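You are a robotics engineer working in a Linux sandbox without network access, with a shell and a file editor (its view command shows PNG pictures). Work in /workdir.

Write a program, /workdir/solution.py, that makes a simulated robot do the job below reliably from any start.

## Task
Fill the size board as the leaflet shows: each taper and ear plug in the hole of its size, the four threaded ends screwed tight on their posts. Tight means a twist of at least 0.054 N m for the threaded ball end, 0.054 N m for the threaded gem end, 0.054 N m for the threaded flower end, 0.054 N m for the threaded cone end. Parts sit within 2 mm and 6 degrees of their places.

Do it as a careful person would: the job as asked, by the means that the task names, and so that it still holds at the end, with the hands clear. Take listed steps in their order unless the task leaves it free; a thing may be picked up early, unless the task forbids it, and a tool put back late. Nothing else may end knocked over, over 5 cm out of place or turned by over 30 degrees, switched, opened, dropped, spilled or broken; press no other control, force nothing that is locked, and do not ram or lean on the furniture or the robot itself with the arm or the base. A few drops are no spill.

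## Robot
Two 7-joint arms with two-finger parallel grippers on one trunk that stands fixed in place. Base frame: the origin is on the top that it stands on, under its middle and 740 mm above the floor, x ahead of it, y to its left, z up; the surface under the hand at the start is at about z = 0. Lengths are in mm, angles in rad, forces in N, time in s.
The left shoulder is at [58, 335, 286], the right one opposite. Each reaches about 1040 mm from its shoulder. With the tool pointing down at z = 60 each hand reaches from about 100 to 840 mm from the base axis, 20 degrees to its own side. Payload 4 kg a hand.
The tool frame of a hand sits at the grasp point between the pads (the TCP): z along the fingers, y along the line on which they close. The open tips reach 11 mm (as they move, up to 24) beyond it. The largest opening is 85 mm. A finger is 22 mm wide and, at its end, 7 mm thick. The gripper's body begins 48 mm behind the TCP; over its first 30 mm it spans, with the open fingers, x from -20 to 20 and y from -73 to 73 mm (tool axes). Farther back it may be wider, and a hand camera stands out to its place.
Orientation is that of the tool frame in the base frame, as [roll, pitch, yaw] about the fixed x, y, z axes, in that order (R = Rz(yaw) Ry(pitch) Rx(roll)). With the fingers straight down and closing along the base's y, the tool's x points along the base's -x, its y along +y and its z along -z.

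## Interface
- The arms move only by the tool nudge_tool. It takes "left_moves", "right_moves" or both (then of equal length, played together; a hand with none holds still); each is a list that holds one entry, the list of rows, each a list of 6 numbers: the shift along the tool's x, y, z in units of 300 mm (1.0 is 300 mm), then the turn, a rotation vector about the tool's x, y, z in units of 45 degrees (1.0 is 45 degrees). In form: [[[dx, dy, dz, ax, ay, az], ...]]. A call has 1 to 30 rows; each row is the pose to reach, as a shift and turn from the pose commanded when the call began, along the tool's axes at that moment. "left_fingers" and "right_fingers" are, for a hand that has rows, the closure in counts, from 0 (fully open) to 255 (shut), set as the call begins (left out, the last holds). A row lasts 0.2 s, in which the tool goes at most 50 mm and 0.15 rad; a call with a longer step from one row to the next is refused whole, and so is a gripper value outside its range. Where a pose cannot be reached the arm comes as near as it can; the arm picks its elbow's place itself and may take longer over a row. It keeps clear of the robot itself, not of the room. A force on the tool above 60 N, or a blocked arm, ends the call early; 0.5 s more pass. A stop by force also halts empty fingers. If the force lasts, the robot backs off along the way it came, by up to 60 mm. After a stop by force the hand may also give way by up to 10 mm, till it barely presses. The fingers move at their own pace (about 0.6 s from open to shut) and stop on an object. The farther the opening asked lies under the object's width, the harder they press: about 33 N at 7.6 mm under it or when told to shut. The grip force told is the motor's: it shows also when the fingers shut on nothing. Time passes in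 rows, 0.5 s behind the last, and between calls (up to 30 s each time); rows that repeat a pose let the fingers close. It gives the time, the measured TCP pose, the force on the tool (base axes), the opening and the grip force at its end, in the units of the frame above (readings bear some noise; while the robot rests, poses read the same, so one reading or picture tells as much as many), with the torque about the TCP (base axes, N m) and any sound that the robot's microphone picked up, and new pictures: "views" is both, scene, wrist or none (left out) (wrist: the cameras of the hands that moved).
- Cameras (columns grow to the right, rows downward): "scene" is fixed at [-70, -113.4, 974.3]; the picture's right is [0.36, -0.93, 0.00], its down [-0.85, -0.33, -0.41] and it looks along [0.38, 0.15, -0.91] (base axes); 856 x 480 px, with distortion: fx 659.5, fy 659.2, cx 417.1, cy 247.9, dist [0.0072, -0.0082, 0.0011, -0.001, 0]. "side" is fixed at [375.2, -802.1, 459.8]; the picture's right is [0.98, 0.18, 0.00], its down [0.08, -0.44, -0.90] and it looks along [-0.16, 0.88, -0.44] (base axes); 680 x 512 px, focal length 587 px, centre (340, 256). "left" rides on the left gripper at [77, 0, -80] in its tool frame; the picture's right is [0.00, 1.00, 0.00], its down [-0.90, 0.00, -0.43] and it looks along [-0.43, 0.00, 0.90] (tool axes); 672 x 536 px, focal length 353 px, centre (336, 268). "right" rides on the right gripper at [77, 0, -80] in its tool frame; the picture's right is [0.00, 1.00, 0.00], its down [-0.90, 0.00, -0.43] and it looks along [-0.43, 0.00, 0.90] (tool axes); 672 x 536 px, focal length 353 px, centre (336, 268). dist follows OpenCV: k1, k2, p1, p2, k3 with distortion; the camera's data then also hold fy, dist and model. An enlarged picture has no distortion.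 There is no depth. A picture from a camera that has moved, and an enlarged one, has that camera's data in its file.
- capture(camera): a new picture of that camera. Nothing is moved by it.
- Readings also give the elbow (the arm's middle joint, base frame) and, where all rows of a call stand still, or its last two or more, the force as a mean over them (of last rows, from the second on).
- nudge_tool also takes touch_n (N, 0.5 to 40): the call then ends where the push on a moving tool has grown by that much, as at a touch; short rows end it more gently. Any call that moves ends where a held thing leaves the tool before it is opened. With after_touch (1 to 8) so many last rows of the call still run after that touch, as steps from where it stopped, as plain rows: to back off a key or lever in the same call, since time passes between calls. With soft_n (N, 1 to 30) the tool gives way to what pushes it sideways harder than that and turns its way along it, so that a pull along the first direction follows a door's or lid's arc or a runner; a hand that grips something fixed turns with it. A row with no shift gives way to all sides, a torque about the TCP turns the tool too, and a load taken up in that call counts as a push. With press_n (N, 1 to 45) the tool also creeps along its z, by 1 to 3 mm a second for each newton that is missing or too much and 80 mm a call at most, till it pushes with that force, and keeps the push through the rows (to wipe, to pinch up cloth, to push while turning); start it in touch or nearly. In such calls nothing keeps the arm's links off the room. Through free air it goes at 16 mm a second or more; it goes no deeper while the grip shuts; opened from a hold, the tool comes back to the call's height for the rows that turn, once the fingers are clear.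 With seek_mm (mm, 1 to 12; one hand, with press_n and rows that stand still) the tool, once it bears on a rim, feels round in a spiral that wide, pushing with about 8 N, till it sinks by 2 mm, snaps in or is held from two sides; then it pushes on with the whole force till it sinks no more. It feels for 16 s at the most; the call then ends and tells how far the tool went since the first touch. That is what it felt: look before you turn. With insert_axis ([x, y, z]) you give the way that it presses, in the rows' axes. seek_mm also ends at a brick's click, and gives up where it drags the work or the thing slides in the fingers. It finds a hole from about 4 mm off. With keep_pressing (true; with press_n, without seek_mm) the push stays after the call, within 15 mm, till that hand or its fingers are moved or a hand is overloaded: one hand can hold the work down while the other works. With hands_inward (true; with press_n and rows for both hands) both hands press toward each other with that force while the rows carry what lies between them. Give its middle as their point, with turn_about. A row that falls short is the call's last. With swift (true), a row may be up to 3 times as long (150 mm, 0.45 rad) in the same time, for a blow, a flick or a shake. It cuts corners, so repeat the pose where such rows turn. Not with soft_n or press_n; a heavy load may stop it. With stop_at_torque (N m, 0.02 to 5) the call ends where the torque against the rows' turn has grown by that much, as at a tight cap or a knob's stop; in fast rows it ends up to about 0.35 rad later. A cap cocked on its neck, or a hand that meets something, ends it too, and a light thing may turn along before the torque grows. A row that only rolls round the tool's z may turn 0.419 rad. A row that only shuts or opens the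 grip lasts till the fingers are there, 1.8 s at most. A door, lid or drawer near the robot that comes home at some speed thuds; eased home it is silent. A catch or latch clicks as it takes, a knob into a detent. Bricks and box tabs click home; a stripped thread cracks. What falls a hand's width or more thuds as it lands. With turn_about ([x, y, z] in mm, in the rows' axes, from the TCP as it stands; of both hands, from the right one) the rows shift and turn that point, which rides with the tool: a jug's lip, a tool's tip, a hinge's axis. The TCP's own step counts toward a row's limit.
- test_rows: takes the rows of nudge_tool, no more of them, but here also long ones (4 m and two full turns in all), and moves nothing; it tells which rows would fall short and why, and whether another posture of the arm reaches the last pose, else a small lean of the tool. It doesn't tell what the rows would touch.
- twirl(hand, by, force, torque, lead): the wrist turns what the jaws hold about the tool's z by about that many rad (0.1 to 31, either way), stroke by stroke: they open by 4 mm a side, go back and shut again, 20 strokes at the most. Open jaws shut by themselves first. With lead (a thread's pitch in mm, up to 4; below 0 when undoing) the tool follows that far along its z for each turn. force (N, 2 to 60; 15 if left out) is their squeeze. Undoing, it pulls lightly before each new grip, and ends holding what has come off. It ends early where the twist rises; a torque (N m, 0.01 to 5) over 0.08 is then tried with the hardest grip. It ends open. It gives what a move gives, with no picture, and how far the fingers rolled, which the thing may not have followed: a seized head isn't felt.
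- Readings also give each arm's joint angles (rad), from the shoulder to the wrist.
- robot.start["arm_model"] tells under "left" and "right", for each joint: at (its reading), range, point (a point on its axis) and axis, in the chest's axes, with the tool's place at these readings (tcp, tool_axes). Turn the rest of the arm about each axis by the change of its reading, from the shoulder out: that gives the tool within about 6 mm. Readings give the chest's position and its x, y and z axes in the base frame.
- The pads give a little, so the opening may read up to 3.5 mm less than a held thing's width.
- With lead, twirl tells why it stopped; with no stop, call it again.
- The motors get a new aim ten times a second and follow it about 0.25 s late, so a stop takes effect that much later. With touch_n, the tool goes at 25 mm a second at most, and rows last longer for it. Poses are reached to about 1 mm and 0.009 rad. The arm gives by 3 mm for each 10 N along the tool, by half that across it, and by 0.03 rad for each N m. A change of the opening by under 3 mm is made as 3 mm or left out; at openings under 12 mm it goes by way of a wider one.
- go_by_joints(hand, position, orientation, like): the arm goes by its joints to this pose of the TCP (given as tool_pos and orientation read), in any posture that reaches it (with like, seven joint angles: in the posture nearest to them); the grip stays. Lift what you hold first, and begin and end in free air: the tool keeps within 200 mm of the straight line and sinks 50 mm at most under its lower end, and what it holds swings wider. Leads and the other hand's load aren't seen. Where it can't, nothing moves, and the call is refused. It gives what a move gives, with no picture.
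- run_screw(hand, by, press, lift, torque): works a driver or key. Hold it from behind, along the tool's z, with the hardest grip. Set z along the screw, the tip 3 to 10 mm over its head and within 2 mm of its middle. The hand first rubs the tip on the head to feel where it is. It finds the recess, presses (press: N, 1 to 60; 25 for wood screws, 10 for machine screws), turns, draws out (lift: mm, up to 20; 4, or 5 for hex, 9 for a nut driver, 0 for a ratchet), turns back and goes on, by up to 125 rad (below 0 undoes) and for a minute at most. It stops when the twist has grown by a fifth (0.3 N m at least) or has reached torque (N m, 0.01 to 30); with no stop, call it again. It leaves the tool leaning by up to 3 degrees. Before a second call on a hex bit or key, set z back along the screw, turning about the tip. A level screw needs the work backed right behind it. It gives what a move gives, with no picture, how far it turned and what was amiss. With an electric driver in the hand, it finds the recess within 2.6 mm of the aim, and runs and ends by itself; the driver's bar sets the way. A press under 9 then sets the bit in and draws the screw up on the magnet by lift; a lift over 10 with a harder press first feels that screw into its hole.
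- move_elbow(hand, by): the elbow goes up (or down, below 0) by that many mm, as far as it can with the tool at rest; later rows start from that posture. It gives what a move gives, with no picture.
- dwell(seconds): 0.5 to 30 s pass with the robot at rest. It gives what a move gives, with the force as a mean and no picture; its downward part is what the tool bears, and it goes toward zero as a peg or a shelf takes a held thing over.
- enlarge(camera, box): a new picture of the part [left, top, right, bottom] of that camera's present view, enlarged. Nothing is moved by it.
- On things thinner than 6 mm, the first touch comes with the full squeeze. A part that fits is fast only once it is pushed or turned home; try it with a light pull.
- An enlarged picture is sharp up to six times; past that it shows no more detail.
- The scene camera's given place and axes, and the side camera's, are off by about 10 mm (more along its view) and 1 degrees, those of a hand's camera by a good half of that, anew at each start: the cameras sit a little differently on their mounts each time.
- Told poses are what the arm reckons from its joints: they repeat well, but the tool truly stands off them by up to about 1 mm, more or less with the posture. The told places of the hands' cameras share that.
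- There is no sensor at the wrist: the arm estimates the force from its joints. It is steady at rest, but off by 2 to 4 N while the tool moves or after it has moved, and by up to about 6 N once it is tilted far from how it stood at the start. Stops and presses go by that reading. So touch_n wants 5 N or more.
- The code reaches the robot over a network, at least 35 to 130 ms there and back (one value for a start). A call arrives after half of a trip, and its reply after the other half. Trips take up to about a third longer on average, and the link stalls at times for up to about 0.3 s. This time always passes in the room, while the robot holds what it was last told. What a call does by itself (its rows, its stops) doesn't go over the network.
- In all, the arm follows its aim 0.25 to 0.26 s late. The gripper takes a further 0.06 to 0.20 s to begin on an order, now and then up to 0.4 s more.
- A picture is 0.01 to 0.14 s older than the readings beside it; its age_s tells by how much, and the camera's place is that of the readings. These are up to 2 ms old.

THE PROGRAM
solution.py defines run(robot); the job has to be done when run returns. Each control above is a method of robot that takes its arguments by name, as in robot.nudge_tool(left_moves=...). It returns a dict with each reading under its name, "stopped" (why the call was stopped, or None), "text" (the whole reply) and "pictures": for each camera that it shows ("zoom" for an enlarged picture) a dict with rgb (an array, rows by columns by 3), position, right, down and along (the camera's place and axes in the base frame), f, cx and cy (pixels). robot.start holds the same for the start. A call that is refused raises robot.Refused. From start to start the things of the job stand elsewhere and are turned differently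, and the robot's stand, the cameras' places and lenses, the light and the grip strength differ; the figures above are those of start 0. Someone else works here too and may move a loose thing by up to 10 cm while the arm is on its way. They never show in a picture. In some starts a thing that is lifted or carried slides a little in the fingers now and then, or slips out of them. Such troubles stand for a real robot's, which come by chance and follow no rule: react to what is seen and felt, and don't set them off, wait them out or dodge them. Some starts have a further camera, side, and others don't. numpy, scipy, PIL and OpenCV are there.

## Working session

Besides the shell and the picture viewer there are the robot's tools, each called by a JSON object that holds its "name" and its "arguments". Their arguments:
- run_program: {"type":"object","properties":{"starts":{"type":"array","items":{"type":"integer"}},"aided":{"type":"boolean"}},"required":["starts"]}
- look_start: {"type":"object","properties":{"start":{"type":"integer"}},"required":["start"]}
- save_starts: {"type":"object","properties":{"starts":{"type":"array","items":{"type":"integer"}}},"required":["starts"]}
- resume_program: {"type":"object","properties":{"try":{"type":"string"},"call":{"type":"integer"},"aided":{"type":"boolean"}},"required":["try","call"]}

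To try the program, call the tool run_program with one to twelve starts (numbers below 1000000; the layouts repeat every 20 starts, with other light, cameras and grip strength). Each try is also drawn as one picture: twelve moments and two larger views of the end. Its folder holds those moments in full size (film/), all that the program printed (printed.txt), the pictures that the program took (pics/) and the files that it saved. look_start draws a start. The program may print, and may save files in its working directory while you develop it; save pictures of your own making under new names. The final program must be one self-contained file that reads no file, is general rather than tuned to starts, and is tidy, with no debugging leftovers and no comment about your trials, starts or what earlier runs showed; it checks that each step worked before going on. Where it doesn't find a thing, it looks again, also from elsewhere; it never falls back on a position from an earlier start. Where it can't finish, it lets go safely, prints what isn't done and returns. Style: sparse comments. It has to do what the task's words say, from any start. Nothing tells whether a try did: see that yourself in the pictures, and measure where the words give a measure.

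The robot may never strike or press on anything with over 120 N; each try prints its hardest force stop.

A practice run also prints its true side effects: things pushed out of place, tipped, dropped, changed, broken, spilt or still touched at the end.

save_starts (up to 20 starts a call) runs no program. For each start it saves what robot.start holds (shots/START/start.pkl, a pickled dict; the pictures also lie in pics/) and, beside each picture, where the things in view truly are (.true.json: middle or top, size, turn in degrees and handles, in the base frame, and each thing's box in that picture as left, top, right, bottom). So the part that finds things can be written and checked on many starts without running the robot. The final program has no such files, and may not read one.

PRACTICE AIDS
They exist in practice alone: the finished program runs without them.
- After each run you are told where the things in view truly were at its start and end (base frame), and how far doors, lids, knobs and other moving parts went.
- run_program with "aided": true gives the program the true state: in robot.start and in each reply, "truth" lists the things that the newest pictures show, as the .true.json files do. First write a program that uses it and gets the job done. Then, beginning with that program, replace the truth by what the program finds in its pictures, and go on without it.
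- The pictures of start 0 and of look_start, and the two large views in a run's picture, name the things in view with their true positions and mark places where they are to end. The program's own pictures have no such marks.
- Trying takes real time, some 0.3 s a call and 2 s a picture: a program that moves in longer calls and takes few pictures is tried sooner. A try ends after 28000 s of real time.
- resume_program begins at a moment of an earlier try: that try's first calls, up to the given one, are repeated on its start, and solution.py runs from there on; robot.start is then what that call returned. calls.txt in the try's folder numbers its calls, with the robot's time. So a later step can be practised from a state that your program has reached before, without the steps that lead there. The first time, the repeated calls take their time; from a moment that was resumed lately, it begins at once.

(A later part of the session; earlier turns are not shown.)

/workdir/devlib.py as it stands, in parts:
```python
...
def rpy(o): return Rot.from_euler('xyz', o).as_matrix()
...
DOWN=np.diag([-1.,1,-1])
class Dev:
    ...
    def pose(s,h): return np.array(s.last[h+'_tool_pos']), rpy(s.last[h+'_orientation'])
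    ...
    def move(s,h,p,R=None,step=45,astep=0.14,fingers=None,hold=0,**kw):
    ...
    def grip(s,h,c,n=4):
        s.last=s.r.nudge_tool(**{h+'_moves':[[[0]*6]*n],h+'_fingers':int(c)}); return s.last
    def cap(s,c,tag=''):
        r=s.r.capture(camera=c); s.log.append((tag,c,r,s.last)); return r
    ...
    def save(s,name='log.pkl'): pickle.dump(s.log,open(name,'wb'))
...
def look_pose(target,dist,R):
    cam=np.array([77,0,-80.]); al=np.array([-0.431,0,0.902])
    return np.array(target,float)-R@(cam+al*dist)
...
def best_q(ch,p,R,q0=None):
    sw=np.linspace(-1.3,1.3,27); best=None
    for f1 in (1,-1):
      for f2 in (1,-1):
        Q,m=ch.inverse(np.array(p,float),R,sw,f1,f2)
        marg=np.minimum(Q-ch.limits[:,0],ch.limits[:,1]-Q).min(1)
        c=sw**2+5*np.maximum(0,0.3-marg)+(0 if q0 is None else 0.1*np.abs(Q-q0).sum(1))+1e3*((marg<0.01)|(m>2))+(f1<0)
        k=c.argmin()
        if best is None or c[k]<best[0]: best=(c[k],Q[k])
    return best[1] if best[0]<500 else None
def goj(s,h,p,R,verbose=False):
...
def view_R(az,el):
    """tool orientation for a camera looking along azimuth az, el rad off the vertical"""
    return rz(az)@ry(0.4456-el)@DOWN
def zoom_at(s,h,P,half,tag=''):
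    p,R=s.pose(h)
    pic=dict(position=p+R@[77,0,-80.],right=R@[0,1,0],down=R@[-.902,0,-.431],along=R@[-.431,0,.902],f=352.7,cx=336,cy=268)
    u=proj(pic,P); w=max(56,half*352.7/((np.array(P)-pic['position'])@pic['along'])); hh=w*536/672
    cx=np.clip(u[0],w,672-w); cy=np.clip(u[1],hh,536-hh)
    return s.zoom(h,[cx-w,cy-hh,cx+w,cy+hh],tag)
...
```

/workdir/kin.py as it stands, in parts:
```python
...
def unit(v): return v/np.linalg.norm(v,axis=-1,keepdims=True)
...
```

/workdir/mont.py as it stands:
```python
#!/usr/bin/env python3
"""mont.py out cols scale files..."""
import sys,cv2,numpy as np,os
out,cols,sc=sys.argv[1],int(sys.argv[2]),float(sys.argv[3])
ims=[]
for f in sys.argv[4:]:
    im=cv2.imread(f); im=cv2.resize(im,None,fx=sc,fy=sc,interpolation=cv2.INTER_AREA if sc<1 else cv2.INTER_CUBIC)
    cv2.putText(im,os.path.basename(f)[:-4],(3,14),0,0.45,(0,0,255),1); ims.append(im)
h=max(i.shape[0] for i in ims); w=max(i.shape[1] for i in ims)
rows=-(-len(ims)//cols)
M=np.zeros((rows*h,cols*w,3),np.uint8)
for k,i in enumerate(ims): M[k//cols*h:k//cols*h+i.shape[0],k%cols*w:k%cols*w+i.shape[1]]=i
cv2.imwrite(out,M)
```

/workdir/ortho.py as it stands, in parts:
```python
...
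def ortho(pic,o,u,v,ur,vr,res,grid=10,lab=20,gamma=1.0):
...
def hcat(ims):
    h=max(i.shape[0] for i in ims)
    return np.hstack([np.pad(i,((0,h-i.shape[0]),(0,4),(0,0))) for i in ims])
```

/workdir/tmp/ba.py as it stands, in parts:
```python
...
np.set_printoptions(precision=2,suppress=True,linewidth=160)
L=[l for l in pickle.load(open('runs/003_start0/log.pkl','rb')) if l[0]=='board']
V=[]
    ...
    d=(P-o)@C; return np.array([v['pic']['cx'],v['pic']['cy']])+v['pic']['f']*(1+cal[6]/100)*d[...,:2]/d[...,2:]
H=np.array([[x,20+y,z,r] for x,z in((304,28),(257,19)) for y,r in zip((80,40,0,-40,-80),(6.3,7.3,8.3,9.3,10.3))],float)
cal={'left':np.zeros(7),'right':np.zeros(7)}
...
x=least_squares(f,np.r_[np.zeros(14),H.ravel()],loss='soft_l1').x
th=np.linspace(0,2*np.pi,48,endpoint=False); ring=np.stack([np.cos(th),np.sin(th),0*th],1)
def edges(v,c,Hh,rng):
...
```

```bash
cd /workdir; sed -i 's/^th=np.linspace/x[17::4]=H[:,3]; print(unpack(x))\nth=np.linspace/' tmp/ba.py; python3 tmp/ba.py | tail -31; python3 - <<'EOF'
import pickle,numpy as np
from devlib import *
np.set_printoptions(precision=4,suppress=True,linewidth=160)
for i in range(0,20,3):
    s=pickle.load(open(f'shots/{i}/start.pkl','rb'))
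    for c in('left','right'):
        pic=s['pictures'][c]; p=np.array(s[c+'_tool_pos']); R=rpy(s[c+'_orientation']); print(R.T@(pic['position']-p),R.T@pic['along'],R.T@pic['right'],list(pic)[7:])
EOF
```

```text
       [259.76, -78.33,  19.46,  10.3 ]]))
{'left': array([ -1.15,  -1.75, -32.58,   1.64,   0.27,  -1.43,  -1.36]), 'right': array([ -5.1 ,  -0.77, -21.83,  -1.15,   3.01,  -4.11,  -2.78])}
[[311.53 114.49  29.17   6.91]
 [311.95  66.99  29.15   8.04]
 [312.35  19.42  29.27   9.14]
 [312.69 -28.09  29.52  10.26]
 [312.99 -75.44  29.9   11.37]
 [258.3  113.99  19.76   7.04]
 [258.71  66.39  19.68   8.13]
 [259.1   18.81  19.76   9.26]
 [259.52 -28.73  20.01  10.42]
 [259.89 -76.12  20.43  11.55]]
[0.58, 0.5, 0.42, 0.44, 0.49, 0.61, 0.6, 0.34, 0.27, 0.43, 0.74, 0.94, 0.29, 0.78, 0.62, 0.35, 0.45, 0.4]
right [ 0.15 -0.4  -0.05  3.63  5.75  1.55] 476 0.2
right [-0.51 -0.15  0.9  -1.18  2.27  1.25] 480 0.22
right [-0.07 -0.21  0.06  0.92  3.74  1.93] 480 0.26
right [-0.07  0.25 -0.76  2.38 -0.48  0.51] 480 0.2
right [ 0.03 -0.16 -0.39  0.33  2.81  1.88] 473 0.24
right [-0.05 -0.31 -0.4  -1.2   3.19  2.23] 480 0.25
right [ 0.02 -0.41 -0.01  2.24 -0.98  1.48] 480 0.24
right [ 0.12 -0.12 -0.06  1.59 -3.56  0.95] 480 0.24
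right [ 0.03  0.07 -0.   -1.01  1.45  0.68] 480 0.21
left [-0.01  0.22 -0.01  0.19 -3.13 -2.11] 475 0.26
left [-0.41  0.31  1.17 -1.01  0.95 -2.41] 480 0.23
left [-0.23  0.56 -0.38 -1.41 -5.09 -1.71] 480 0.26
left [ 0.09 -0.12 -0.16  0.3   3.25 -1.2 ] 480 0.22
left [-0.38  0.28 -0.5   0.22  1.92 -1.1 ] 480 0.19
left [ 0.03  0.4  -0.17 -0.48  2.98 -1.13] 480 0.23
left [-0.11  0.01  0.1   0.41 -0.54 -1.93] 480 0.25
left [-0.1   0.25 -0.04 -1.08 -0.91 -1.72] 480 0.25
left [ 0.28 -0.02  0.01 -1.82  3.78 -2.33] 480 0.19
[ 77.6      0.0213 -80.3   ] [-0.4307 -0.0013  0.9025] [0.0013 1.     0.0019] ['age_s', 'rgb']
[ 77.5993  -0.5709 -79.8997] [-0.4314 -0.0005  0.9022] [0.0001 1.     0.0005] ['age_s', 'rgb']
[ 77.1991  -0.5755 -80.0004] [-0.4294 -0.0004  0.9032] [0.0003 1.     0.0005] ['age_s', 'rgb']
[ 76.9993  -0.49   -80.1002] [-0.4306 -0.0009  0.9026] [0.0002 1.     0.001 ] ['age_s', 'rgb']
[ 77.5003   0.5065 -80.2003] [-0.4302 -0.      0.9027] [-0.0002  1.     -0.0001] ['age_s', 'rgb']
[ 77.8004   0.3038 -80.1996] [-0.4309 -0.0016  0.9024] [-0.0011  1.      0.0011] ['age_s', 'rgb']
[ 76.8839  -0.8767 -80.0237] [-0.4305 -0.0014  0.9026] [-0.0001  1.      0.0015] ['age_s', 'rgb']
[ 76.4416  -0.8052 -79.8519] [-0.4299 -0.001   0.903 ] [0.0002 1.     0.0013] ['age_s', 'rgb']
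[ 76.7409   0.7052 -80.1526] [-0.4297  0.0014  0.903 ] [ 0.0003  1.     -0.0013] ['age_s', 'rgb']
[ 77.0013   0.8248 -80.0995] [-0.4303  0.0016  0.9027] [ 0.0011  1.     -0.0013] ['age_s', 'rgb']
[ 76.2      0.1165 -80.1999] [-0.431  -0.0016  0.9024] [0.0004 1.     0.0019] ['age_s', 'rgb']
[ 76.5407   0.4303 -80.1535] [-0.4301 -0.0009  0.9028] [-0.0008  1.      0.0006] ['age_s', 'rgb']
[ 77.4404   0.7092 -80.4548] [-0.4307 -0.0001  0.9025] [0.0008 1.     0.0005] ['age_s', 'rgb']
[ 77.6001   0.121  -79.9001] [-0.4315  0.0011  0.9021] [-0.0001  1.     -0.0011] ['age_s', 'rgb']
```

```bash
cd /workdir; sed -i 's/c=sw\*\*2+5/c=0.3*sw**2+5/; s/0 if q0 is None else 0.1\*/0 if q0 is None else 0.3*/' devlib.py; cat > solution.py <<'EOF'
import sys,os,time
sys.path.insert(0,'/workdir')
from devlib import *
def run(robot):
    d=Dev(robot)
    B=[255,20,20]
    park={'left':[380,420,330],'right':[400,-380,330]}
    d.goj('left',park['left'],DOWN)
    for c in (50,100,130,160,170,180,190,200,210,220,230,240,255,200,180,160,100,0):
        r=d.grip('left',c,5); print(c,r['left_gripper_width'],r['left_gripper_force'])
    h='right'
    for az,el,dist in ((0,0,200),(0,0,300),(0,0,420),(0,0.45,200),(0,0.45,330),(0.7,0.45,220),(1.5,0.45,220),(1.5,0.45,330),(2.2,0.45,220),(3.0,0.45,220),(3.0,0.45,330),(1.5,0,220)):
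        R=view_R(az,el)
        if d.goj(h,look_pose(B,dist,R),R):
            d.last=robot.dwell(seconds=0.5); d.zoom_at(h,B,130,'board')
    def side(h,P,az,el,dist,half,tag):
        R=view_R(az,el); p=look_pose(P,dist,R)
        if d.goj(h,p+[0,0,100],R):
            d.move(h,p,R,hold=2); d.zoom_at(h,P,half,tag); d.move(h,p+[0,0,100],R)
    side(h,[195,-55,25],np.pi/2+0.3,1.15,200,20,'post')
    side(h,[133,-35,8],np.pi/2+0.3,1.25,200,20,'gem')
    side(h,[95,-123,10],np.pi/2+1.2,1.25,200,20,'plug18')
    side(h,[229,-252,16],np.pi/2+1.2,1.25,200,20,'flower')
    side(h,[155,-213,19],np.pi/2+1.4,1.25,200,20,'plug12')
    side(h,[266,-377,7],np.radians(164-0),1.25,200,20,'ball')
    side(h,[367,23,6],0,0.7,200,20,'cone')
    d.goj(h,park[h],DOWN)
    side('left',[306,375,39],-np.pi/2-0.5,1.3,200,60,'taper20')
    side('left',[280,230,39],-np.pi/2-0.1,1.2,250,80,'tapers')
    d.goj('left',[400,420,60],DOWN); d.grip('left',205)
    r=d.move('left',[400,420,15],DOWN,step=3,touch_n=5,hold=0); print(r['text'])
    r=robot.dwell(seconds=1); print(r['left_tool_pos'],r['left_contact_force'])
    d.save()
EOF
```

```text
(no output)
```

{"name": "run_program", "arguments": {"starts": [0]}}

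```text
start 0: the program ran to its end; ended at 170 s after 92 calls; force stops 0; side effects: none; picture: runs/004_start0/film.png
truly, at the start (base frame, mm): stretching taper middle [259.0, 260.0, 37.0], turned -101.0 degrees; stone ear plug middle [155.0, -213.0, 19.0], turned -93.0 degrees; stretching taper middle [311.0, 273.0, 38.0], turned -101.0 degrees; stone ear plug middle [416.0, -243.0, 10.0], turned 41.0 degrees; stretching taper middle [251.0, 216.0, 40.0], turned -101.0 degrees; stone ear plug middle [95.0, -123.0, 10.0], turned 100.0 degrees; stretching taper middle [293.0, 185.0, 41.0], turned -101.0 degrees; stone ear plug middle [94.0, 23.0, 10.0], turned -87.0 degrees; stretching taper middle [306.0, 375.0, 39.0], turned -107.0 degrees; stone ear plug middle [360.0, -39.0, 10.0], turned -171.0 degrees; threaded ball end middle [266.0, -377.0, 7.0], turned -106.0 degrees; threaded gem end middle [133.0, -35.0, 8.0], turned -20.0 degrees; threaded flower end middle [229.0, -252.0, 16.0], turned 164.0 degrees; threaded cone end middle [367.0, 23.0, 6.0], turned 89.0 degrees; pompom keyring middle [599.0, -310.0, 309.0], turned -94.0 degrees; pompom keyring middle [599.0, -400.0, 309.0], turned -89.0 degrees
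truly, at the end (base frame, mm): stretching taper middle [259.0, 260.0, 37.0], turned -101.0 degrees; stone ear plug middle [155.0, -213.0, 19.0], turned -93.0 degrees; stretching taper middle [311.0, 273.0, 38.0], turned -101.0 degrees; stone ear plug middle [416.0, -243.0, 10.0], turned 41.0 degrees; stretching taper middle [251.0, 216.0, 40.0], turned -101.0 degrees; stone ear plug middle [95.0, -123.0, 10.0], turned 100.0 degrees; stretching taper middle [293.0, 185.0, 41.0], turned -101.0 degrees; stone ear plug middle [94.0, 23.0, 10.0], turned -87.0 degrees; stretching taper middle [306.0, 375.0, 39.0], turned -107.0 degrees; stone ear plug middle [360.0, -39.0, 10.0], turned -171.0 degrees; threaded ball end middle [266.0, -377.0, 7.0], turned -106.0 degrees; threaded gem end middle [133.0, -35.0, 8.0], turned -20.0 degrees; threaded flower end middle [229.0, -252.0, 16.0], turned 164.0 degrees; threaded cone end middle [367.0, 23.0, 6.0], turned 89.0 degrees; pompom keyring middle [599.0, -400.0, 309.0], turned -89.0 degrees; pompom keyring middle [599.0, -310.0, 309.0], turned -94.0 degrees
; the commanded pose is now the measured one
STOPPED stopped in row 2 (right hand): the arm was blocked (forearm on something outside); the commanded pose is now the measured one
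STOPPED stopped in row 2 (right hand): the arm was blocked (forearm on something outside); the commanded pose is now the measured one
goj right [333.  23. 201.] err [-0.5  0.3 -0.1] rot 0.006 dq [-0.01  0.01 -0.03 -0.    0.01  0.01 -0.01] dt 6.3 None
goj right [ 400 -380  330] err [ 0.1 -0.1  0. ] rot 0.001 dq [ 0.    0.01 -0.01 -0.    0.01  0.01 -0.01] dt 5.6 None
goj left [345. 447. 198.] err [  0.8 -10.3  47. ] rot 1.657 dq [-0.09 -0.11 -0.38  0.05  0.22 -0.01  1.33] dt 6.5 stopped (left hand): the arm was blocked (upper arm on something outside); the commanded pose is now the measured one
STOPPED stopped in row 6 (left hand): the arm was blocked (upper arm on something outside); the commanded pose is now the measured one
STOPPED stopped in row 4 (left hand): the arm was blocked (forearm on something outside); the commanded pose is now the measured one
goj left [292. 351. 224.] err [ 0.3  0.3 -0.3] rot 0.005 dq [ 0.02 -0.    0.03 -0.   -0.    0.    0.  ] dt 2.3 None
goj left [400 420  60] err [ 0.  -0.1 -0.1] rot 0.007 dq [ 0.03  0.01  0.04 -0.   -0.04  0.01  0.05] dt 6.2 None
STOPPED stopped in row 14 (left hand): the force on the tool changed by as much as was asked; the commanded pose now lies on the row's line, as far along as the tool got
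clock: 168.5
left_tool_pos: [399.8, 420.3, 24.3]
left_orientation: [3.138, 0.0, -3.138]
left_contact_force: [-1.1, -1.8, 3.3]
left_torque: [0.25, -0.18, 0.15]
left_gripper_width: 16.3
left_gripper_force: 0.0
left_joint angles: [-0.009, 0.632, 0.346, 2.185, -0.529, 0.401, -2.36]
left_elbow: [309.9, 338.1, 624.0]
right_tool_pos: [400.1, -380.0, 330.0]
right_orientation: [-3.14, -0.001, 3.141]
right_contact_force: [-0.7, -1.6, 1.2]
right_torque: [0.15, -0.09, 0.14]
right_gripper_width: 85.1
right_gripper_force: 0.0
right_joint angles: [-1.21, 0.487, -1.587, 1.667, 0.489, 1.496, 2.719]
right_elbow: [117.0, -513.0, 661.1]
left joints allow a turn about the tool's z of: [6.283, -1.396]
chest position: [-0.1, 0.0, 285.9]
chest axes: [[1.0, 0.0, 0.0], [0.0, 1.0, 0.0], [0.0, 0.0, 1.0]]
hardest press of base, trunk or arm so far: 67 N
stops so far: 6
stopped in row 14 (left hand): the force on the tool changed by as much as was asked; the commanded pose now lies on the row's line, as far along as the tool got
[399.9, 420.3, 24.3] [-1.2, -1.8, 2.9]
```

```bash
cd /workdir; head -18 runs/004_start0/printed.txt | tr '\n' ';'; echo; sed -n 31,52p runs/004_start0/printed.txt | cut -c1-170; sed -i "s#runs/003_start0#runs/004_start0#; s#for x,z in((304,28),(257,19)) for y,r in zip((80,40,0,-40,-80)#for x,z in((306,28),(259,19)) for y,r in zip((84,42,0,-42,-84)#" tmp/ba.py; python3 tmp/ba.py | tail -24; python3 - <<'EOF'
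import pickle,cv2,numpy as np
L=[l for l in pickle.load(open('/workdir/runs/004_start0/log.pkl','rb')) if l[0]!='board']
for l in L: cv2.imwrite(f'/workdir/tmp/s_{l[0]}.png',l[2]['pictures']['zoom']['rgb'][::-1,::-1,::-1])
print([l[0] for l in L])
EOF
./mont.py tmp/m.png 4 0.7 tmp/s_*.png
```

```text
goj left [380 420 330] err [ 0.   0.2 -0.4] rot 0.007 dq [ 0.01  0.01 -0.   -0.    0.01  0.01 -0.01] dt 3.4 None;50 68.5 0.0;100 52.5 0.1;130 41.3 0.1;160 31.2 0.1;170 28.5 0.0;180 25.3 0.1;190 21.1 0.1;200 18.4 0.1;210 15.7 0.0;220 11.5 0.1;230 9.1 0.0;240 5.6 0.2;255 0.0 26.7;200 17.9 0.1;180 24.8 0.1;160 32.0 0.0;100 52.0 0.0;
goj right [257.  55. 135.] err [-0.3 -0.3 -0.1] rot 0.005 dq [ 0.   -0.    0.01  0.   -0.01 -0.    0.01] dt 4.5 None
goj right [ 216. -124.  196.] err [-0.5  0.1 -0.5] rot 0.004 dq [-0.04 -0.   -0.04 -0.   -0.   -0.01  0.  ] dt 7.1 None
no ik right [ 156.26046394 -110.19475642  171.00396356]
goj right [ 168. -152.  173.] err [ 0.4  0.2 -0.1] rot 0.005 dq [ 0.02 -0.03  0.05 -0.   -0.04  0.    0.06] dt 3.0 None
goj right [ 302. -281.  179.] err [-0.2 -0.2 -0.4] rot 0.003 dq [ 0.02 -0.01  0.03  0.   -0.01 -0.    0.02] dt 2.2 None
goj right [ 233. -226.  182.] err [0.1 0.2 0.1] rot 0.005 dq [ 0. -0.  0. -0. -0. -0. -0.] dt 1.4 None
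goj right [ 342. -399.  170.] err [-21.2  59.8   1.1] rot 0.038 dq [ 0.02 -0.04 -0.13  0.12 -0.03 -0.08 -0.11] dt 1.6 stopped (right hand): the arm was blocked; the comma
STOPPED stopped in row 2 (right hand): the arm was blocked (forearm on something outside); the commanded pose is now the measured one
STOPPED stopped in row 2 (right hand): the arm was blocked (forearm on something outside); the commanded pose is now the measured one
goj right [333.  23. 201.] err [-0.5  0.3 -0.1] rot 0.006 dq [-0.01  0.01 -0.03 -0.    0.01  0.01 -0.01] dt 6.3 None
goj right [ 400 -380  330] err [ 0.1 -0.1  0. ] rot 0.001 dq [ 0.    0.01 -0.01 -0.    0.01  0.01 -0.01] dt 5.6 None
goj left [345. 447. 198.] err [  0.8 -10.3  47. ] rot 1.657 dq [-0.09 -0.11 -0.38  0.05  0.22 -0.01  1.33] dt 6.5 stopped (left hand): the arm was blocked (upper arm on s
STOPPED stopped in row 6 (left hand): the arm was blocked (upper arm on something outside); the commanded pose is now the measured one
STOPPED stopped in row 4 (left hand): the arm was blocked (forearm on something outside); the commanded pose is now the measured one
goj left [292. 351. 224.] err [ 0.3  0.3 -0.3] rot 0.005 dq [ 0.02 -0.    0.03 -0.   -0.    0.    0.  ] dt 2.3 None
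goj left [400 420  60] err [ 0.  -0.1 -0.1] rot 0.007 dq [ 0.03  0.01  0.04 -0.   -0.04  0.01  0.05] dt 6.2 None
STOPPED stopped in row 14 (left hand): the force on the tool changed by as much as was asked; the commanded pose now lies on the row's line, as far along as the tool got
clock: 168.5
left_tool_pos: [399.8, 420.3, 24.3]
left_orientation: [3.138, 0.0, -3.138]
left_contact_force: [-1.1, -1.8, 3.3]
left_torque: [0.25, -0.18, 0.15]
{'left': array([102196.56, -19295.67,  79001.62,   -762.52, -87859.47,  40443.33,   6273.69]), 'right': array([-3.71, -1.49,  4.11, -2.02,  1.97, -0.87, -0.3 ])}
[[305.79 102.8   27.82   6.14]
 [305.76  60.7   27.88   7.14]
 [305.72  18.59  27.97   8.13]
 [305.67 -23.52  28.03   9.13]
 [305.63 -65.64  28.09  10.13]
 [258.63 102.76  19.65   6.27]
 [258.56  60.6   19.75   7.23]
 [258.54  18.5   19.78   8.22]
 [258.51 -23.6   19.81   9.25]
 [258.46 -65.72  19.8   10.26]]
[0.35, 0.24, 0.32, 0.43, 0.31, 0.49, 0.37, 0.33, 0.31, 0.25, 0.28, 0.25]
right [-0.07  0.04 -0.01  0.12 -0.27 -0.23] 406 0.31
right [ 0.01 -0.04  0.09  1.51 -0.49  0.21] 480 0.22
right [-0.03 -0.1   0.02  1.3  -2.52  0.46] 480 0.26
right [0.03 0.18 0.02 0.26 0.7  0.06] 445 0.29
right [ 0.01 -0.02  0.2   0.46  0.27  0.52] 480 0.22
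right [ 0.04 -0.27  0.08  0.27  1.05  0.37] 480 0.17
right [-0.14 -0.04  0.15 -0.17  0.69 -0.05] 468 0.27
right [-0.13  0.05 -0.16 -0.03  1.75  0.2 ] 480 0.17
right [ 0.06  0.13 -0.15 -0.46  0.02 -0.14] 447 0.22
right [-0.    0.09  0.   -1.05  0.15  0.2 ] 480 0.19
right [-0.03 -0.06 -0.24 -0.7   0.06  0.07] 480 0.19
right [ 0.    0.04 -0.02  0.83  0.09  0.62] 480 0.21
['post', 'plug18', 'flower', 'plug12', 'ball', 'cone', 'taper20', 'tapers']
```

View /workdir/tmp/m.png

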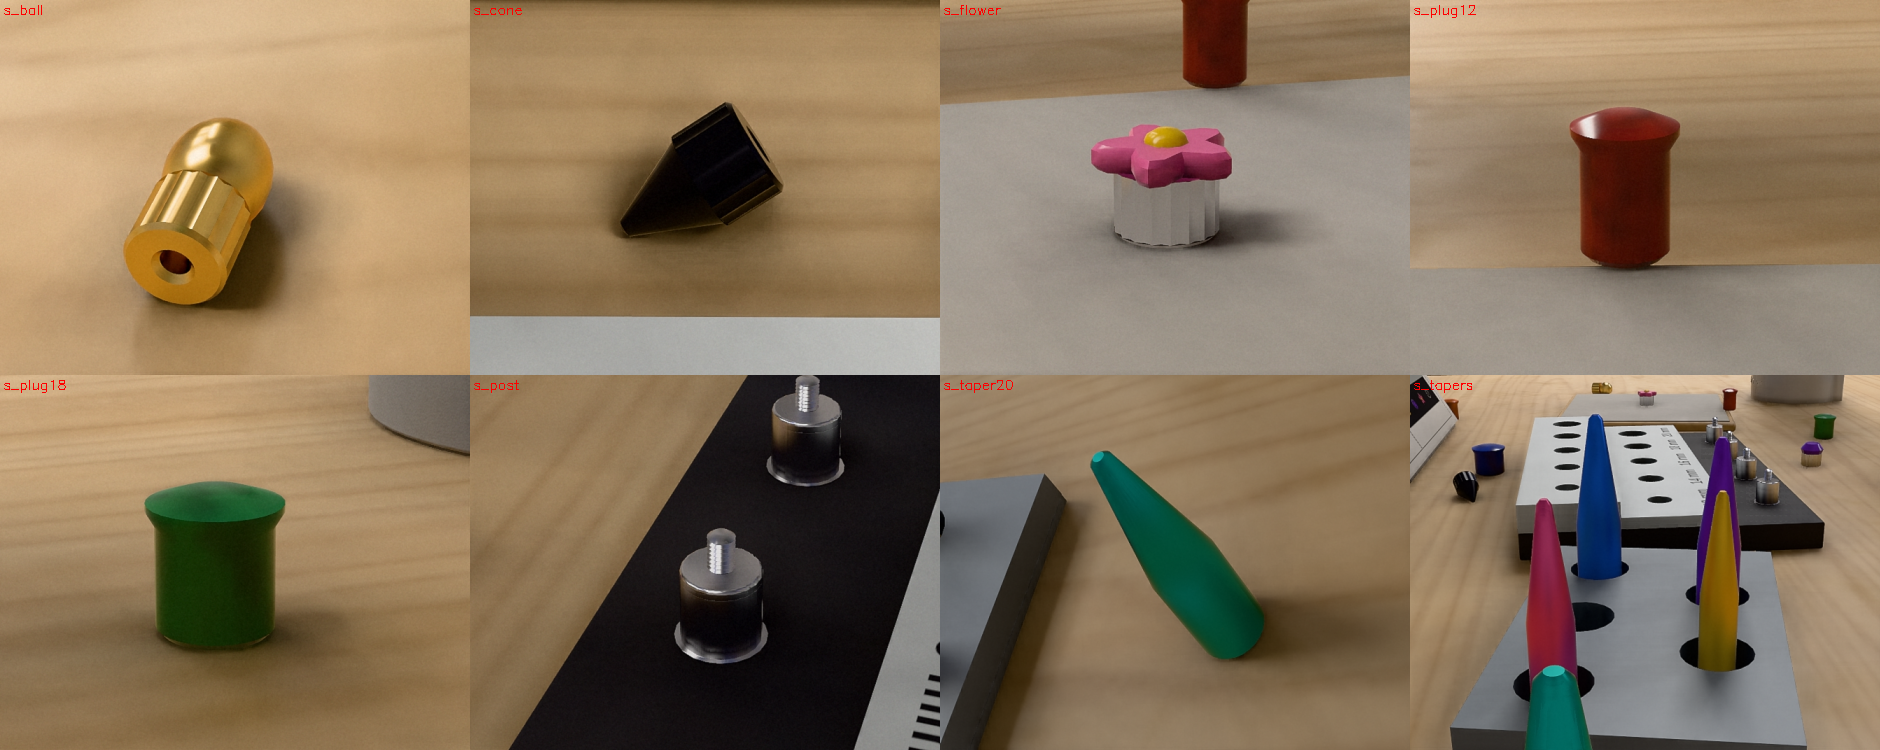

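```bash
cd /workdir
python3 - <<'EOF'
import pickle,cv2,numpy as np
from ortho import *
from devlib import *
c,Hh=pickle.load(open('tmp/cal0.pkl','rb'))
def fix(pic,cal):
    pic=dict(pic); C=np.stack([pic['right'],pic['down'],pic['along']],1)
    pic['position']=pic['position']+C@cal[:3]; C=C@Rot.from_rotvec(cal[3:6]/300).as_matrix(); pic['right'],pic['down'],pic['along']=C.T; pic['f']*=1+cal[6]/100
    return pic
L={l[0]:l[2]['pictures']['zoom'] for l in pickle.load(open('runs/004_start0/log.pkl','rb')) if l[0]!='board'}
out=[]
for n,P,vr in (('post',[200,-58,0],(-42,-6)),('plug18',[95,-123,0],(-26,4)),('flower',[229,-252,9],(-22,6)),('plug12',[155,-213,9],(-26,4))):
    pic=fix(L[n],c['right']); a=unit((np.array(P)-pic['position'])*[1,1,0]); u=np.cross(a,[0,0,1])
    d=np.array(P)-pic['position']; print(n,np.degrees(np.arctan2(-d[2]-10,np.hypot(*d[:2]))))
    out.append(ortho(pic,P,u,[0,0,-1],(-13,13),vr,17,grid=2,lab=4,gamma=0.7))
cv2.imwrite('tmp/m.png',hcat(out))
EOF
```

```text
post 38.36179848332574
plug18 18.137340424270946
flower 17.0261884806807
plug12 18.158366525313138
```

View /workdir/tmp/m.png

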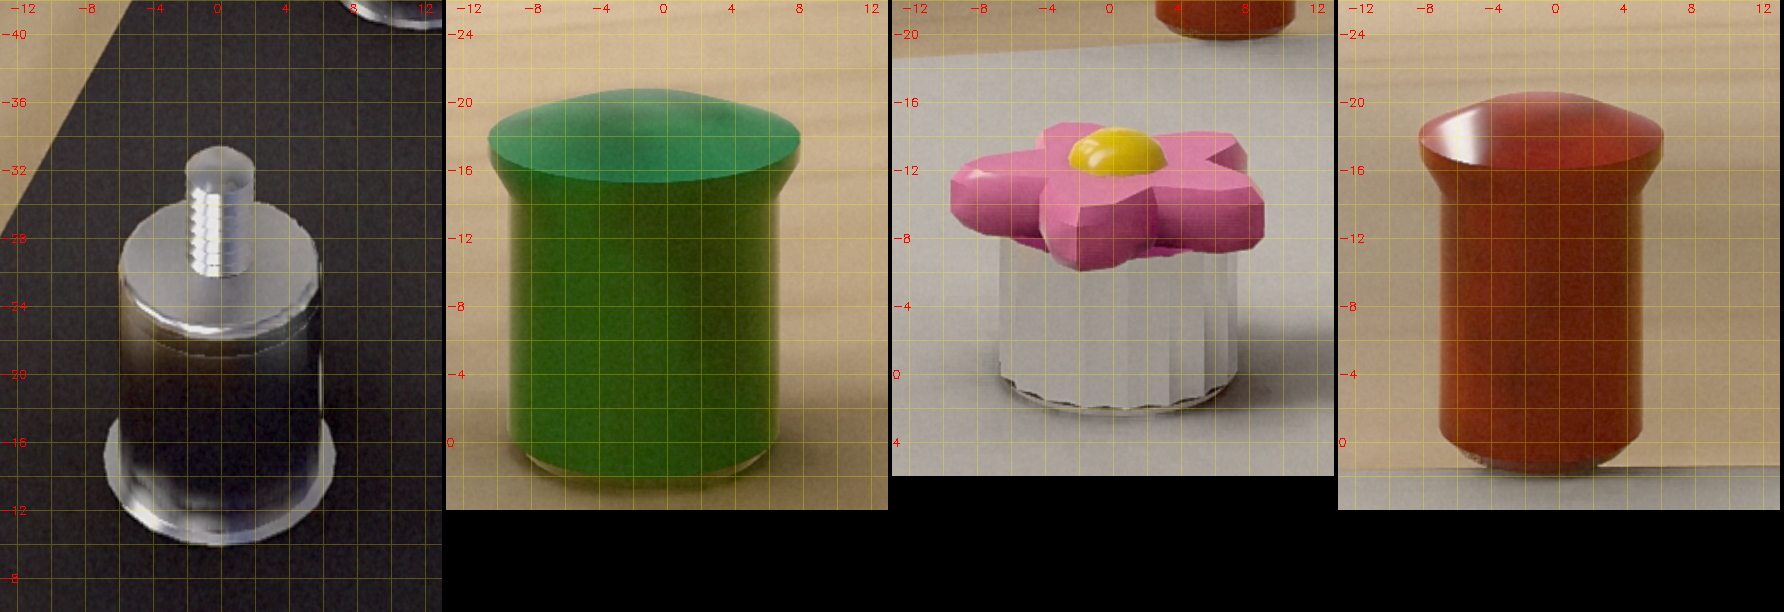

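```bash
cd /workdir; cat >> ortho.py <<'EOF'
from scipy.spatial.transform import Rotation as Rot
def fix(pic,cal):
    pic=dict(pic); C=np.stack([pic['right'],pic['down'],pic['along']],1)
    pic['position']=pic['position']+C@cal[:3]; C=C@Rot.from_rotvec(cal[3:6]/300).as_matrix(); pic['right'],pic['down'],pic['along']=C.T; pic['f']*=1+cal[6]/100
    return pic
EOF
python3 - <<'EOF'
import pickle,cv2,numpy as np
from ortho import *
from devlib import *
c,Hh=pickle.load(open('tmp/cal0.pkl','rb'))
L=[fix(l[2]['pictures']['zoom'],c['right']) for l in pickle.load(open('runs/004_start0/log.pkl','rb')) if l[0]=='board']
o=np.array([258.55,18.55,0])
a=ortho(L[1],o+[0,0,26],[0,1,0],[1,0,0],(-118,118),(-90,-25),7,grid=5,lab=10,gamma=0.6)
b=ortho(L[9],o+[0,0,26],[0,1,0],[1,0,0],(-118,118),(-70,-40),7,grid=5,lab=10,gamma=0.6)
e=ortho(L[9],o+[0,0,14],[0,1,0],[1,0,0],(-118,118),(-90,-40),7,grid=5,lab=10,gamma=0.6)
f=ortho(L[7],o+[0,-112,0],[1,0,0],[0,0,-1],(-118,118),(-35,5),7,grid=5,lab=10,gamma=0.6)
cv2.imwrite('tmp/m.png',np.vstack([a,b,e,f]))
EOF
```

```text
(no output)
```

View /workdir/tmp/m.png

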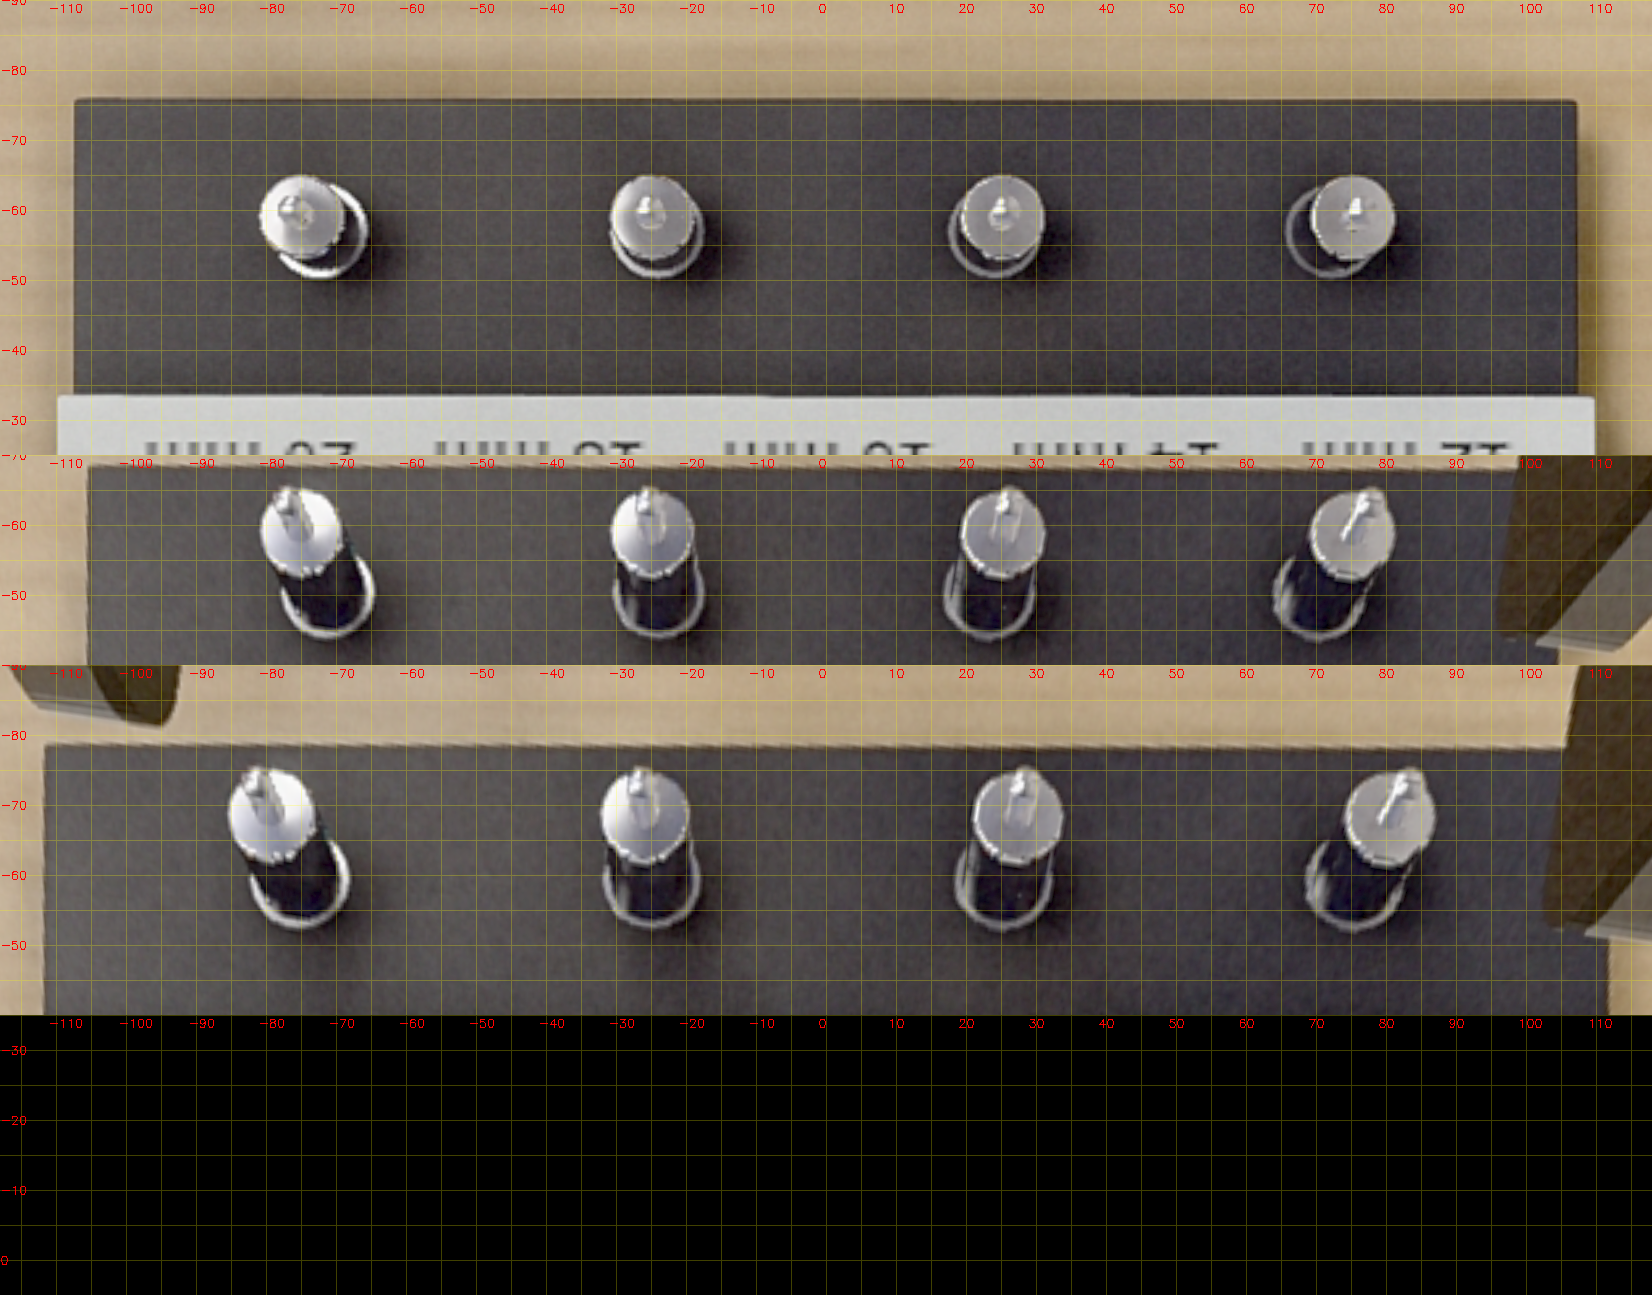

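```bash
cd /workdir
cat >> devlib.py <<'EOF'
def brief(r,h,tag=''):
    txt=[l for l in r['text'].split('\n') if not l.startswith(('left_','right_','chest','clock','left joints','right joints','hardest','stops so'))]
    print(tag,'t',r['clock'],r[h+'_tool_pos'],'F',r[h+'_contact_force'],'T',r[h+'_torque'],'w',r[h+'_gripper_width'],r[h+'_gripper_force'],' | '.join(txt)[:330])
def fine(s,h,p,R,n=3,show=False):
    for k in range(n):
        r=s.move(h,p,R,step=10,hold=2); e=s.pose(h)[0]-p
        if show: print('  fine',np.round(e,2),np.round(Rot.from_matrix(s.pose(h)[1]@R.T).as_rotvec(),4))
        if np.abs(e).max()<0.15: break
Dev.fine=fine
def cnt(w): return int(np.clip((85.1-w)/0.333,0,255))
def truth(r,name,size=None):
    return [(t['centre'],t['tilt'],t['yaw'],t['foot_top_z']) for t in r.get('truth',[]) if name in t['name'] and (size is None or t['size'][0]==size)]
EOF
cat > solution.py <<'EOF'
import sys,os,time
sys.path.insert(0,'/workdir')
from devlib import *
def run(robot):
    d=Dev(robot)
    park={'left':[380,380,330],'right':[400,-380,330]}
    def inhand(h,tag,z=20,half=25):
        p,R=d.pose(h); d.zoom_at(h,p+R@[0,0,z],half,tag)
    def pick(h,xy,ztip,w,R=DOWN):
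        d.goj(h,[*xy,150],R); d.grip(h,cnt(w+14))
        d.move(h,[*xy,ztip+24.3],R,step=15); d.fine(h,np.array([*xy,ztip+24.3]),R,show=True)
        brief(d.grip(h,255,6),h,'grip'); brief(d.move(h,[*xy,150],R,step=15),h,'lift')
    h='left'
    pick(h,[306,375],24,20); inhand(h,'taper',10,40)
    T=np.array([305.6,-65.6]); d.move(h,[*T,150],DOWN); d.move(h,[*T,48.3+32],DOWN,step=15); d.fine(h,np.array([*T,48.3+32]),DOWN,show=True); inhand(h,'taper over',40,40)
    brief(d.move(h,[*T,48.3+5],DOWN,step=2,touch_n=6),h,'down')
    d.last=robot.nudge_tool(left_moves=[[[0]*6]*8],press_n=10); brief(d.last,h,'press')
    brief(d.grip(h,cnt(32)),h,'open'); d.move(h,[*T,170],DOWN,step=15); print(truth(d.cap('scene'),'taper',20))
    d.goj(h,park[h],DOWN)
    h='right'
    pick(h,[416,-243],10,14); inhand(h,'plug')
    T=np.array([258.55,60.55]); d.move(h,[*T,150],DOWN); d.move(h,[*T,34.3+23],DOWN,step=15); d.fine(h,np.array([*T,34.3+23]),DOWN,show=True); inhand(h,'plug over',30)
    brief(d.move(h,[*T,34.3+11],DOWN,step=2,touch_n=6),h,'down')
    d.last=robot.nudge_tool(right_moves=[[[0]*6]*8],press_n=10); brief(d.last,h,'press')
    brief(d.grip(h,cnt(28)),h,'open'); d.move(h,[*T,170],DOWN,step=15); print(truth(d.cap('scene'),'plug',16))
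    pick(h,[133,-35],1.5,15); inhand(h,'gem')
    T=np.array([199.55,43.55]); d.move(h,[*T,150],DOWN); d.move(h,[*T,25.8+35],DOWN,step=15); d.fine(h,np.array([*T,25.8+35]),DOWN,show=True); inhand(h,'gem over',25)
    brief(d.move(h,[*T,25.8+24],DOWN,step=1,touch_n=6),h,'down')
    d.last=robot.nudge_tool(right_moves=[[[0]*6]*8],press_n=6); brief(d.last,h,'press'); print(truth(d.cap('scene'),'gem'))
    for k in range(3):
        d.last=r=robot.twirl(hand=h,by=20,force=15,torque=0.07,lead=0.7); brief(r,h,'twirl'); print(r[h+'_orientation'],r[h+'_joint angles']); print(truth(d.cap('scene'),'gem')); inhand(h,'gem tw',25)
    d.move(h,[*T,170],None,step=15)
    d.save()
EOF
```

```text
(no output)
```

{"name": "run_program", "arguments": {"starts": [0], "aided": true}}

```text
start 0: the program ran to its end; ended at 190 s after 69 calls; force stops 0; side effects: none; picture: runs/005_start0/film.png
truly, at the start (base frame, mm): stretching taper middle [259.0, 260.0, 37.0], turned -101.0 degrees; stone ear plug middle [155.0, -213.0, 19.0], turned -93.0 degrees; stretching taper middle [311.0, 273.0, 38.0], turned -101.0 degrees; stone ear plug middle [416.0, -243.0, 10.0], turned 41.0 degrees; stretching taper middle [251.0, 216.0, 40.0], turned -101.0 degrees; stone ear plug middle [95.0, -123.0, 10.0], turned 100.0 degrees; stretching taper middle [293.0, 185.0, 41.0], turned -101.0 degrees; stone ear plug middle [94.0, 23.0, 10.0], turned -87.0 degrees; stretching taper middle [306.0, 375.0, 39.0], turned -107.0 degrees; stone ear plug middle [360.0, -39.0, 10.0], turned -171.0 degrees; threaded ball end middle [266.0, -377.0, 7.0], turned -106.0 degrees; threaded gem end middle [133.0, -35.0, 8.0], turned -20.0 degrees; threaded flower end middle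 [229.0, -252.0, 16.0], turned 164.0 degrees; threaded cone end middle [367.0, 23.0, 6.0], turned 89.0 degrees; pompom keyring middle [599.0, -310.0, 309.0], turned -94.0 degrees; pompom keyring middle [599.0, -400.0, 309.0], turned -89.0 degrees
truly, at the end (base frame, mm): stretching taper middle [259.0, 260.0, 37.0], turned -101.0 degrees; stone ear plug middle [155.0, -213.0, 19.0], turned -93.0 degrees; stretching taper middle [311.0, 273.0, 38.0], turned -101.0 degrees; stone ear plug middle [259.0, 62.0, 24.0], turned 40.0 degrees; stretching taper middle [251.0, 216.0, 40.0], turned -101.0 degrees; stone ear plug middle [95.0, -123.0, 10.0], turned 100.0 degrees; stretching taper middle [293.0, 185.0, 41.0], turned -101.0 degrees; stone ear plug middle [94.0, 23.0, 10.0], turned -87.0 degrees; stretching taper middle [306.0, -64.0, 53.0], turned -106.0 degrees; stone ear plug middle [360.0, -39.0, 10.0], turned -171.0 degrees; threaded ball end middle [266.0, -377.0, 7.0], turned -106.0 degrees; threaded gem end middle [200.0, 45.0, 34.0], turned -13.0 degrees; threaded flower end middle [229.0, -252.0, 16.0], turned 164.0 degrees; threaded cone end middle [367.0, 23.0, 6.0], turned 89.0 degrees; size board middle [255.0, 20.0, 14.0], turned -90.0 degrees; taper rack middle [279.0, 234.0, 8.0], turned -101.0 degrees
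's line, as far along as the tool got
down t 59.6 [258.8, 60.8, 55.0] F [-0.6, -0.1, 2.5] T [0.03, -0.05, 0.02] w 15.7 32.6 stopped in row 4 (right hand): the force on the tool changed by as much as was asked; the commanded pose now lies on the row's line, as far along as the tool got
press t 61.8 [259.2, 61.9, 50.9] F [1.3, 2.1, 1.7] T [-0.01, 0.05, 0.06] w 15.7 32.7 
open t 63.6 [258.4, 60.8, 50.7] F [0.7, -0.7, 1.4] T [0.06, 0.18, 0.02] w 28.0 0.1 
[([259.0, 62.0, 24.0], 0, 40.0, [14.0, 34.0])]
goj right [133 -35 150] err [0.2 0.1 0.3] rot 0.004 dq [-0.   -0.    0.   -0.   -0.    0.    0.01] dt 2.0 None
  fine [ 0.2 -0.1  0.7] [0.0066 0.     0.0036]
  fine [-0.3  0.1 -0.5] [ 0.0006 -0.001  -0.0036]
  fine [0.6 0.4 0.2] [-0.0016  0.004   0.0004]
grip t 77.2 [133.5, -34.6, 26.2] F [-0.7, -0.5, 3.1] T [0.08, -0.08, 0.06] w 14.7 32.4 
lift t 79.6 [133.2, -35.1, 150.2] F [-0.3, -1.4, 0.5] T [0.09, 0.09, 0.1] w 14.7 32.5 
  fine [-0.35  0.65  0.2 ] [ 0.0016 -0.002   0.0016]
  fine [ 0.15 -0.45  0.2 ] [ 0.0016 -0.001  -0.0066]
  fine [ 0.15 -0.55  0.1 ] [ 0.0016 -0.002   0.0026]
STOPPED stopped in row 9 (right hand): the force on the tool changed by as much as was asked; the commanded pose now lies on the row's line, as far along as the tool got
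down t 88.6 [199.8, 44.6, 54.5] F [0.3, 0.6, 1.5] T [0.06, -0.03, 0.11] w 14.7 32.4 stopped in row 9 (right hand): the force on the tool changed by as much as was asked; the commanded pose now lies on the row's line, as far along as the tool got
press t 90.8 [199.8, 44.6, 54.4] F [2.0, 0.6, 3.7] T [0.04, -0.06, 0.09] w 14.7 33.0 
[([200.0, 45.0, 36.0], 0, -21.0, [28.0, 44.0])]
twirl t 154.4 [200.0, 44.6, 53.9] F [-1.1, -0.9, 1.5] T [0.17, -0.16, 0.11] w 22.1 0.0 fingers rolled: 17.977 | strokes: 6
[3.138, -0.011, -2.272] [1.698, 0.696, 0.719, 2.011, -0.714, 0.714, -2.794]
[([200.0, 45.0, 34.0], 0, 28.0, [26.0, 42.0])]
twirl t 176.6 [199.9, 44.5, 54.3] F [-0.6, -0.5, 1.8] T [0.07, -0.01, 0.02] w 22.1 0.0 fingers rolled: 0.663 | strokes: 2 | stopped: the twist at the wrist rose to the torque asked for
[-3.136, 0.011, 1.099] [1.058, 0.62, -0.206, 1.984, 0.209, 0.567, -0.305]
[([200.0, 45.0, 34.0], 0, -9.0, [26.0, 42.0])]
twirl t 187.9 [199.9, 44.4, 54.2] F [-0.6, -2.0, 0.6] T [0.22, -0.03, 0.12] w 22.1 0.1 fingers rolled: 0.035 | strokes: 2 | stopped: the twist at the wrist rose to the torque asked for
[-3.133, 0.01, 0.97] [1.077, 0.616, -0.175, 1.986, 0.169, 0.562, -0.394]
[([200.0, 45.0, 34.0], 0, -13.0, [26.0, 42.0])]
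```

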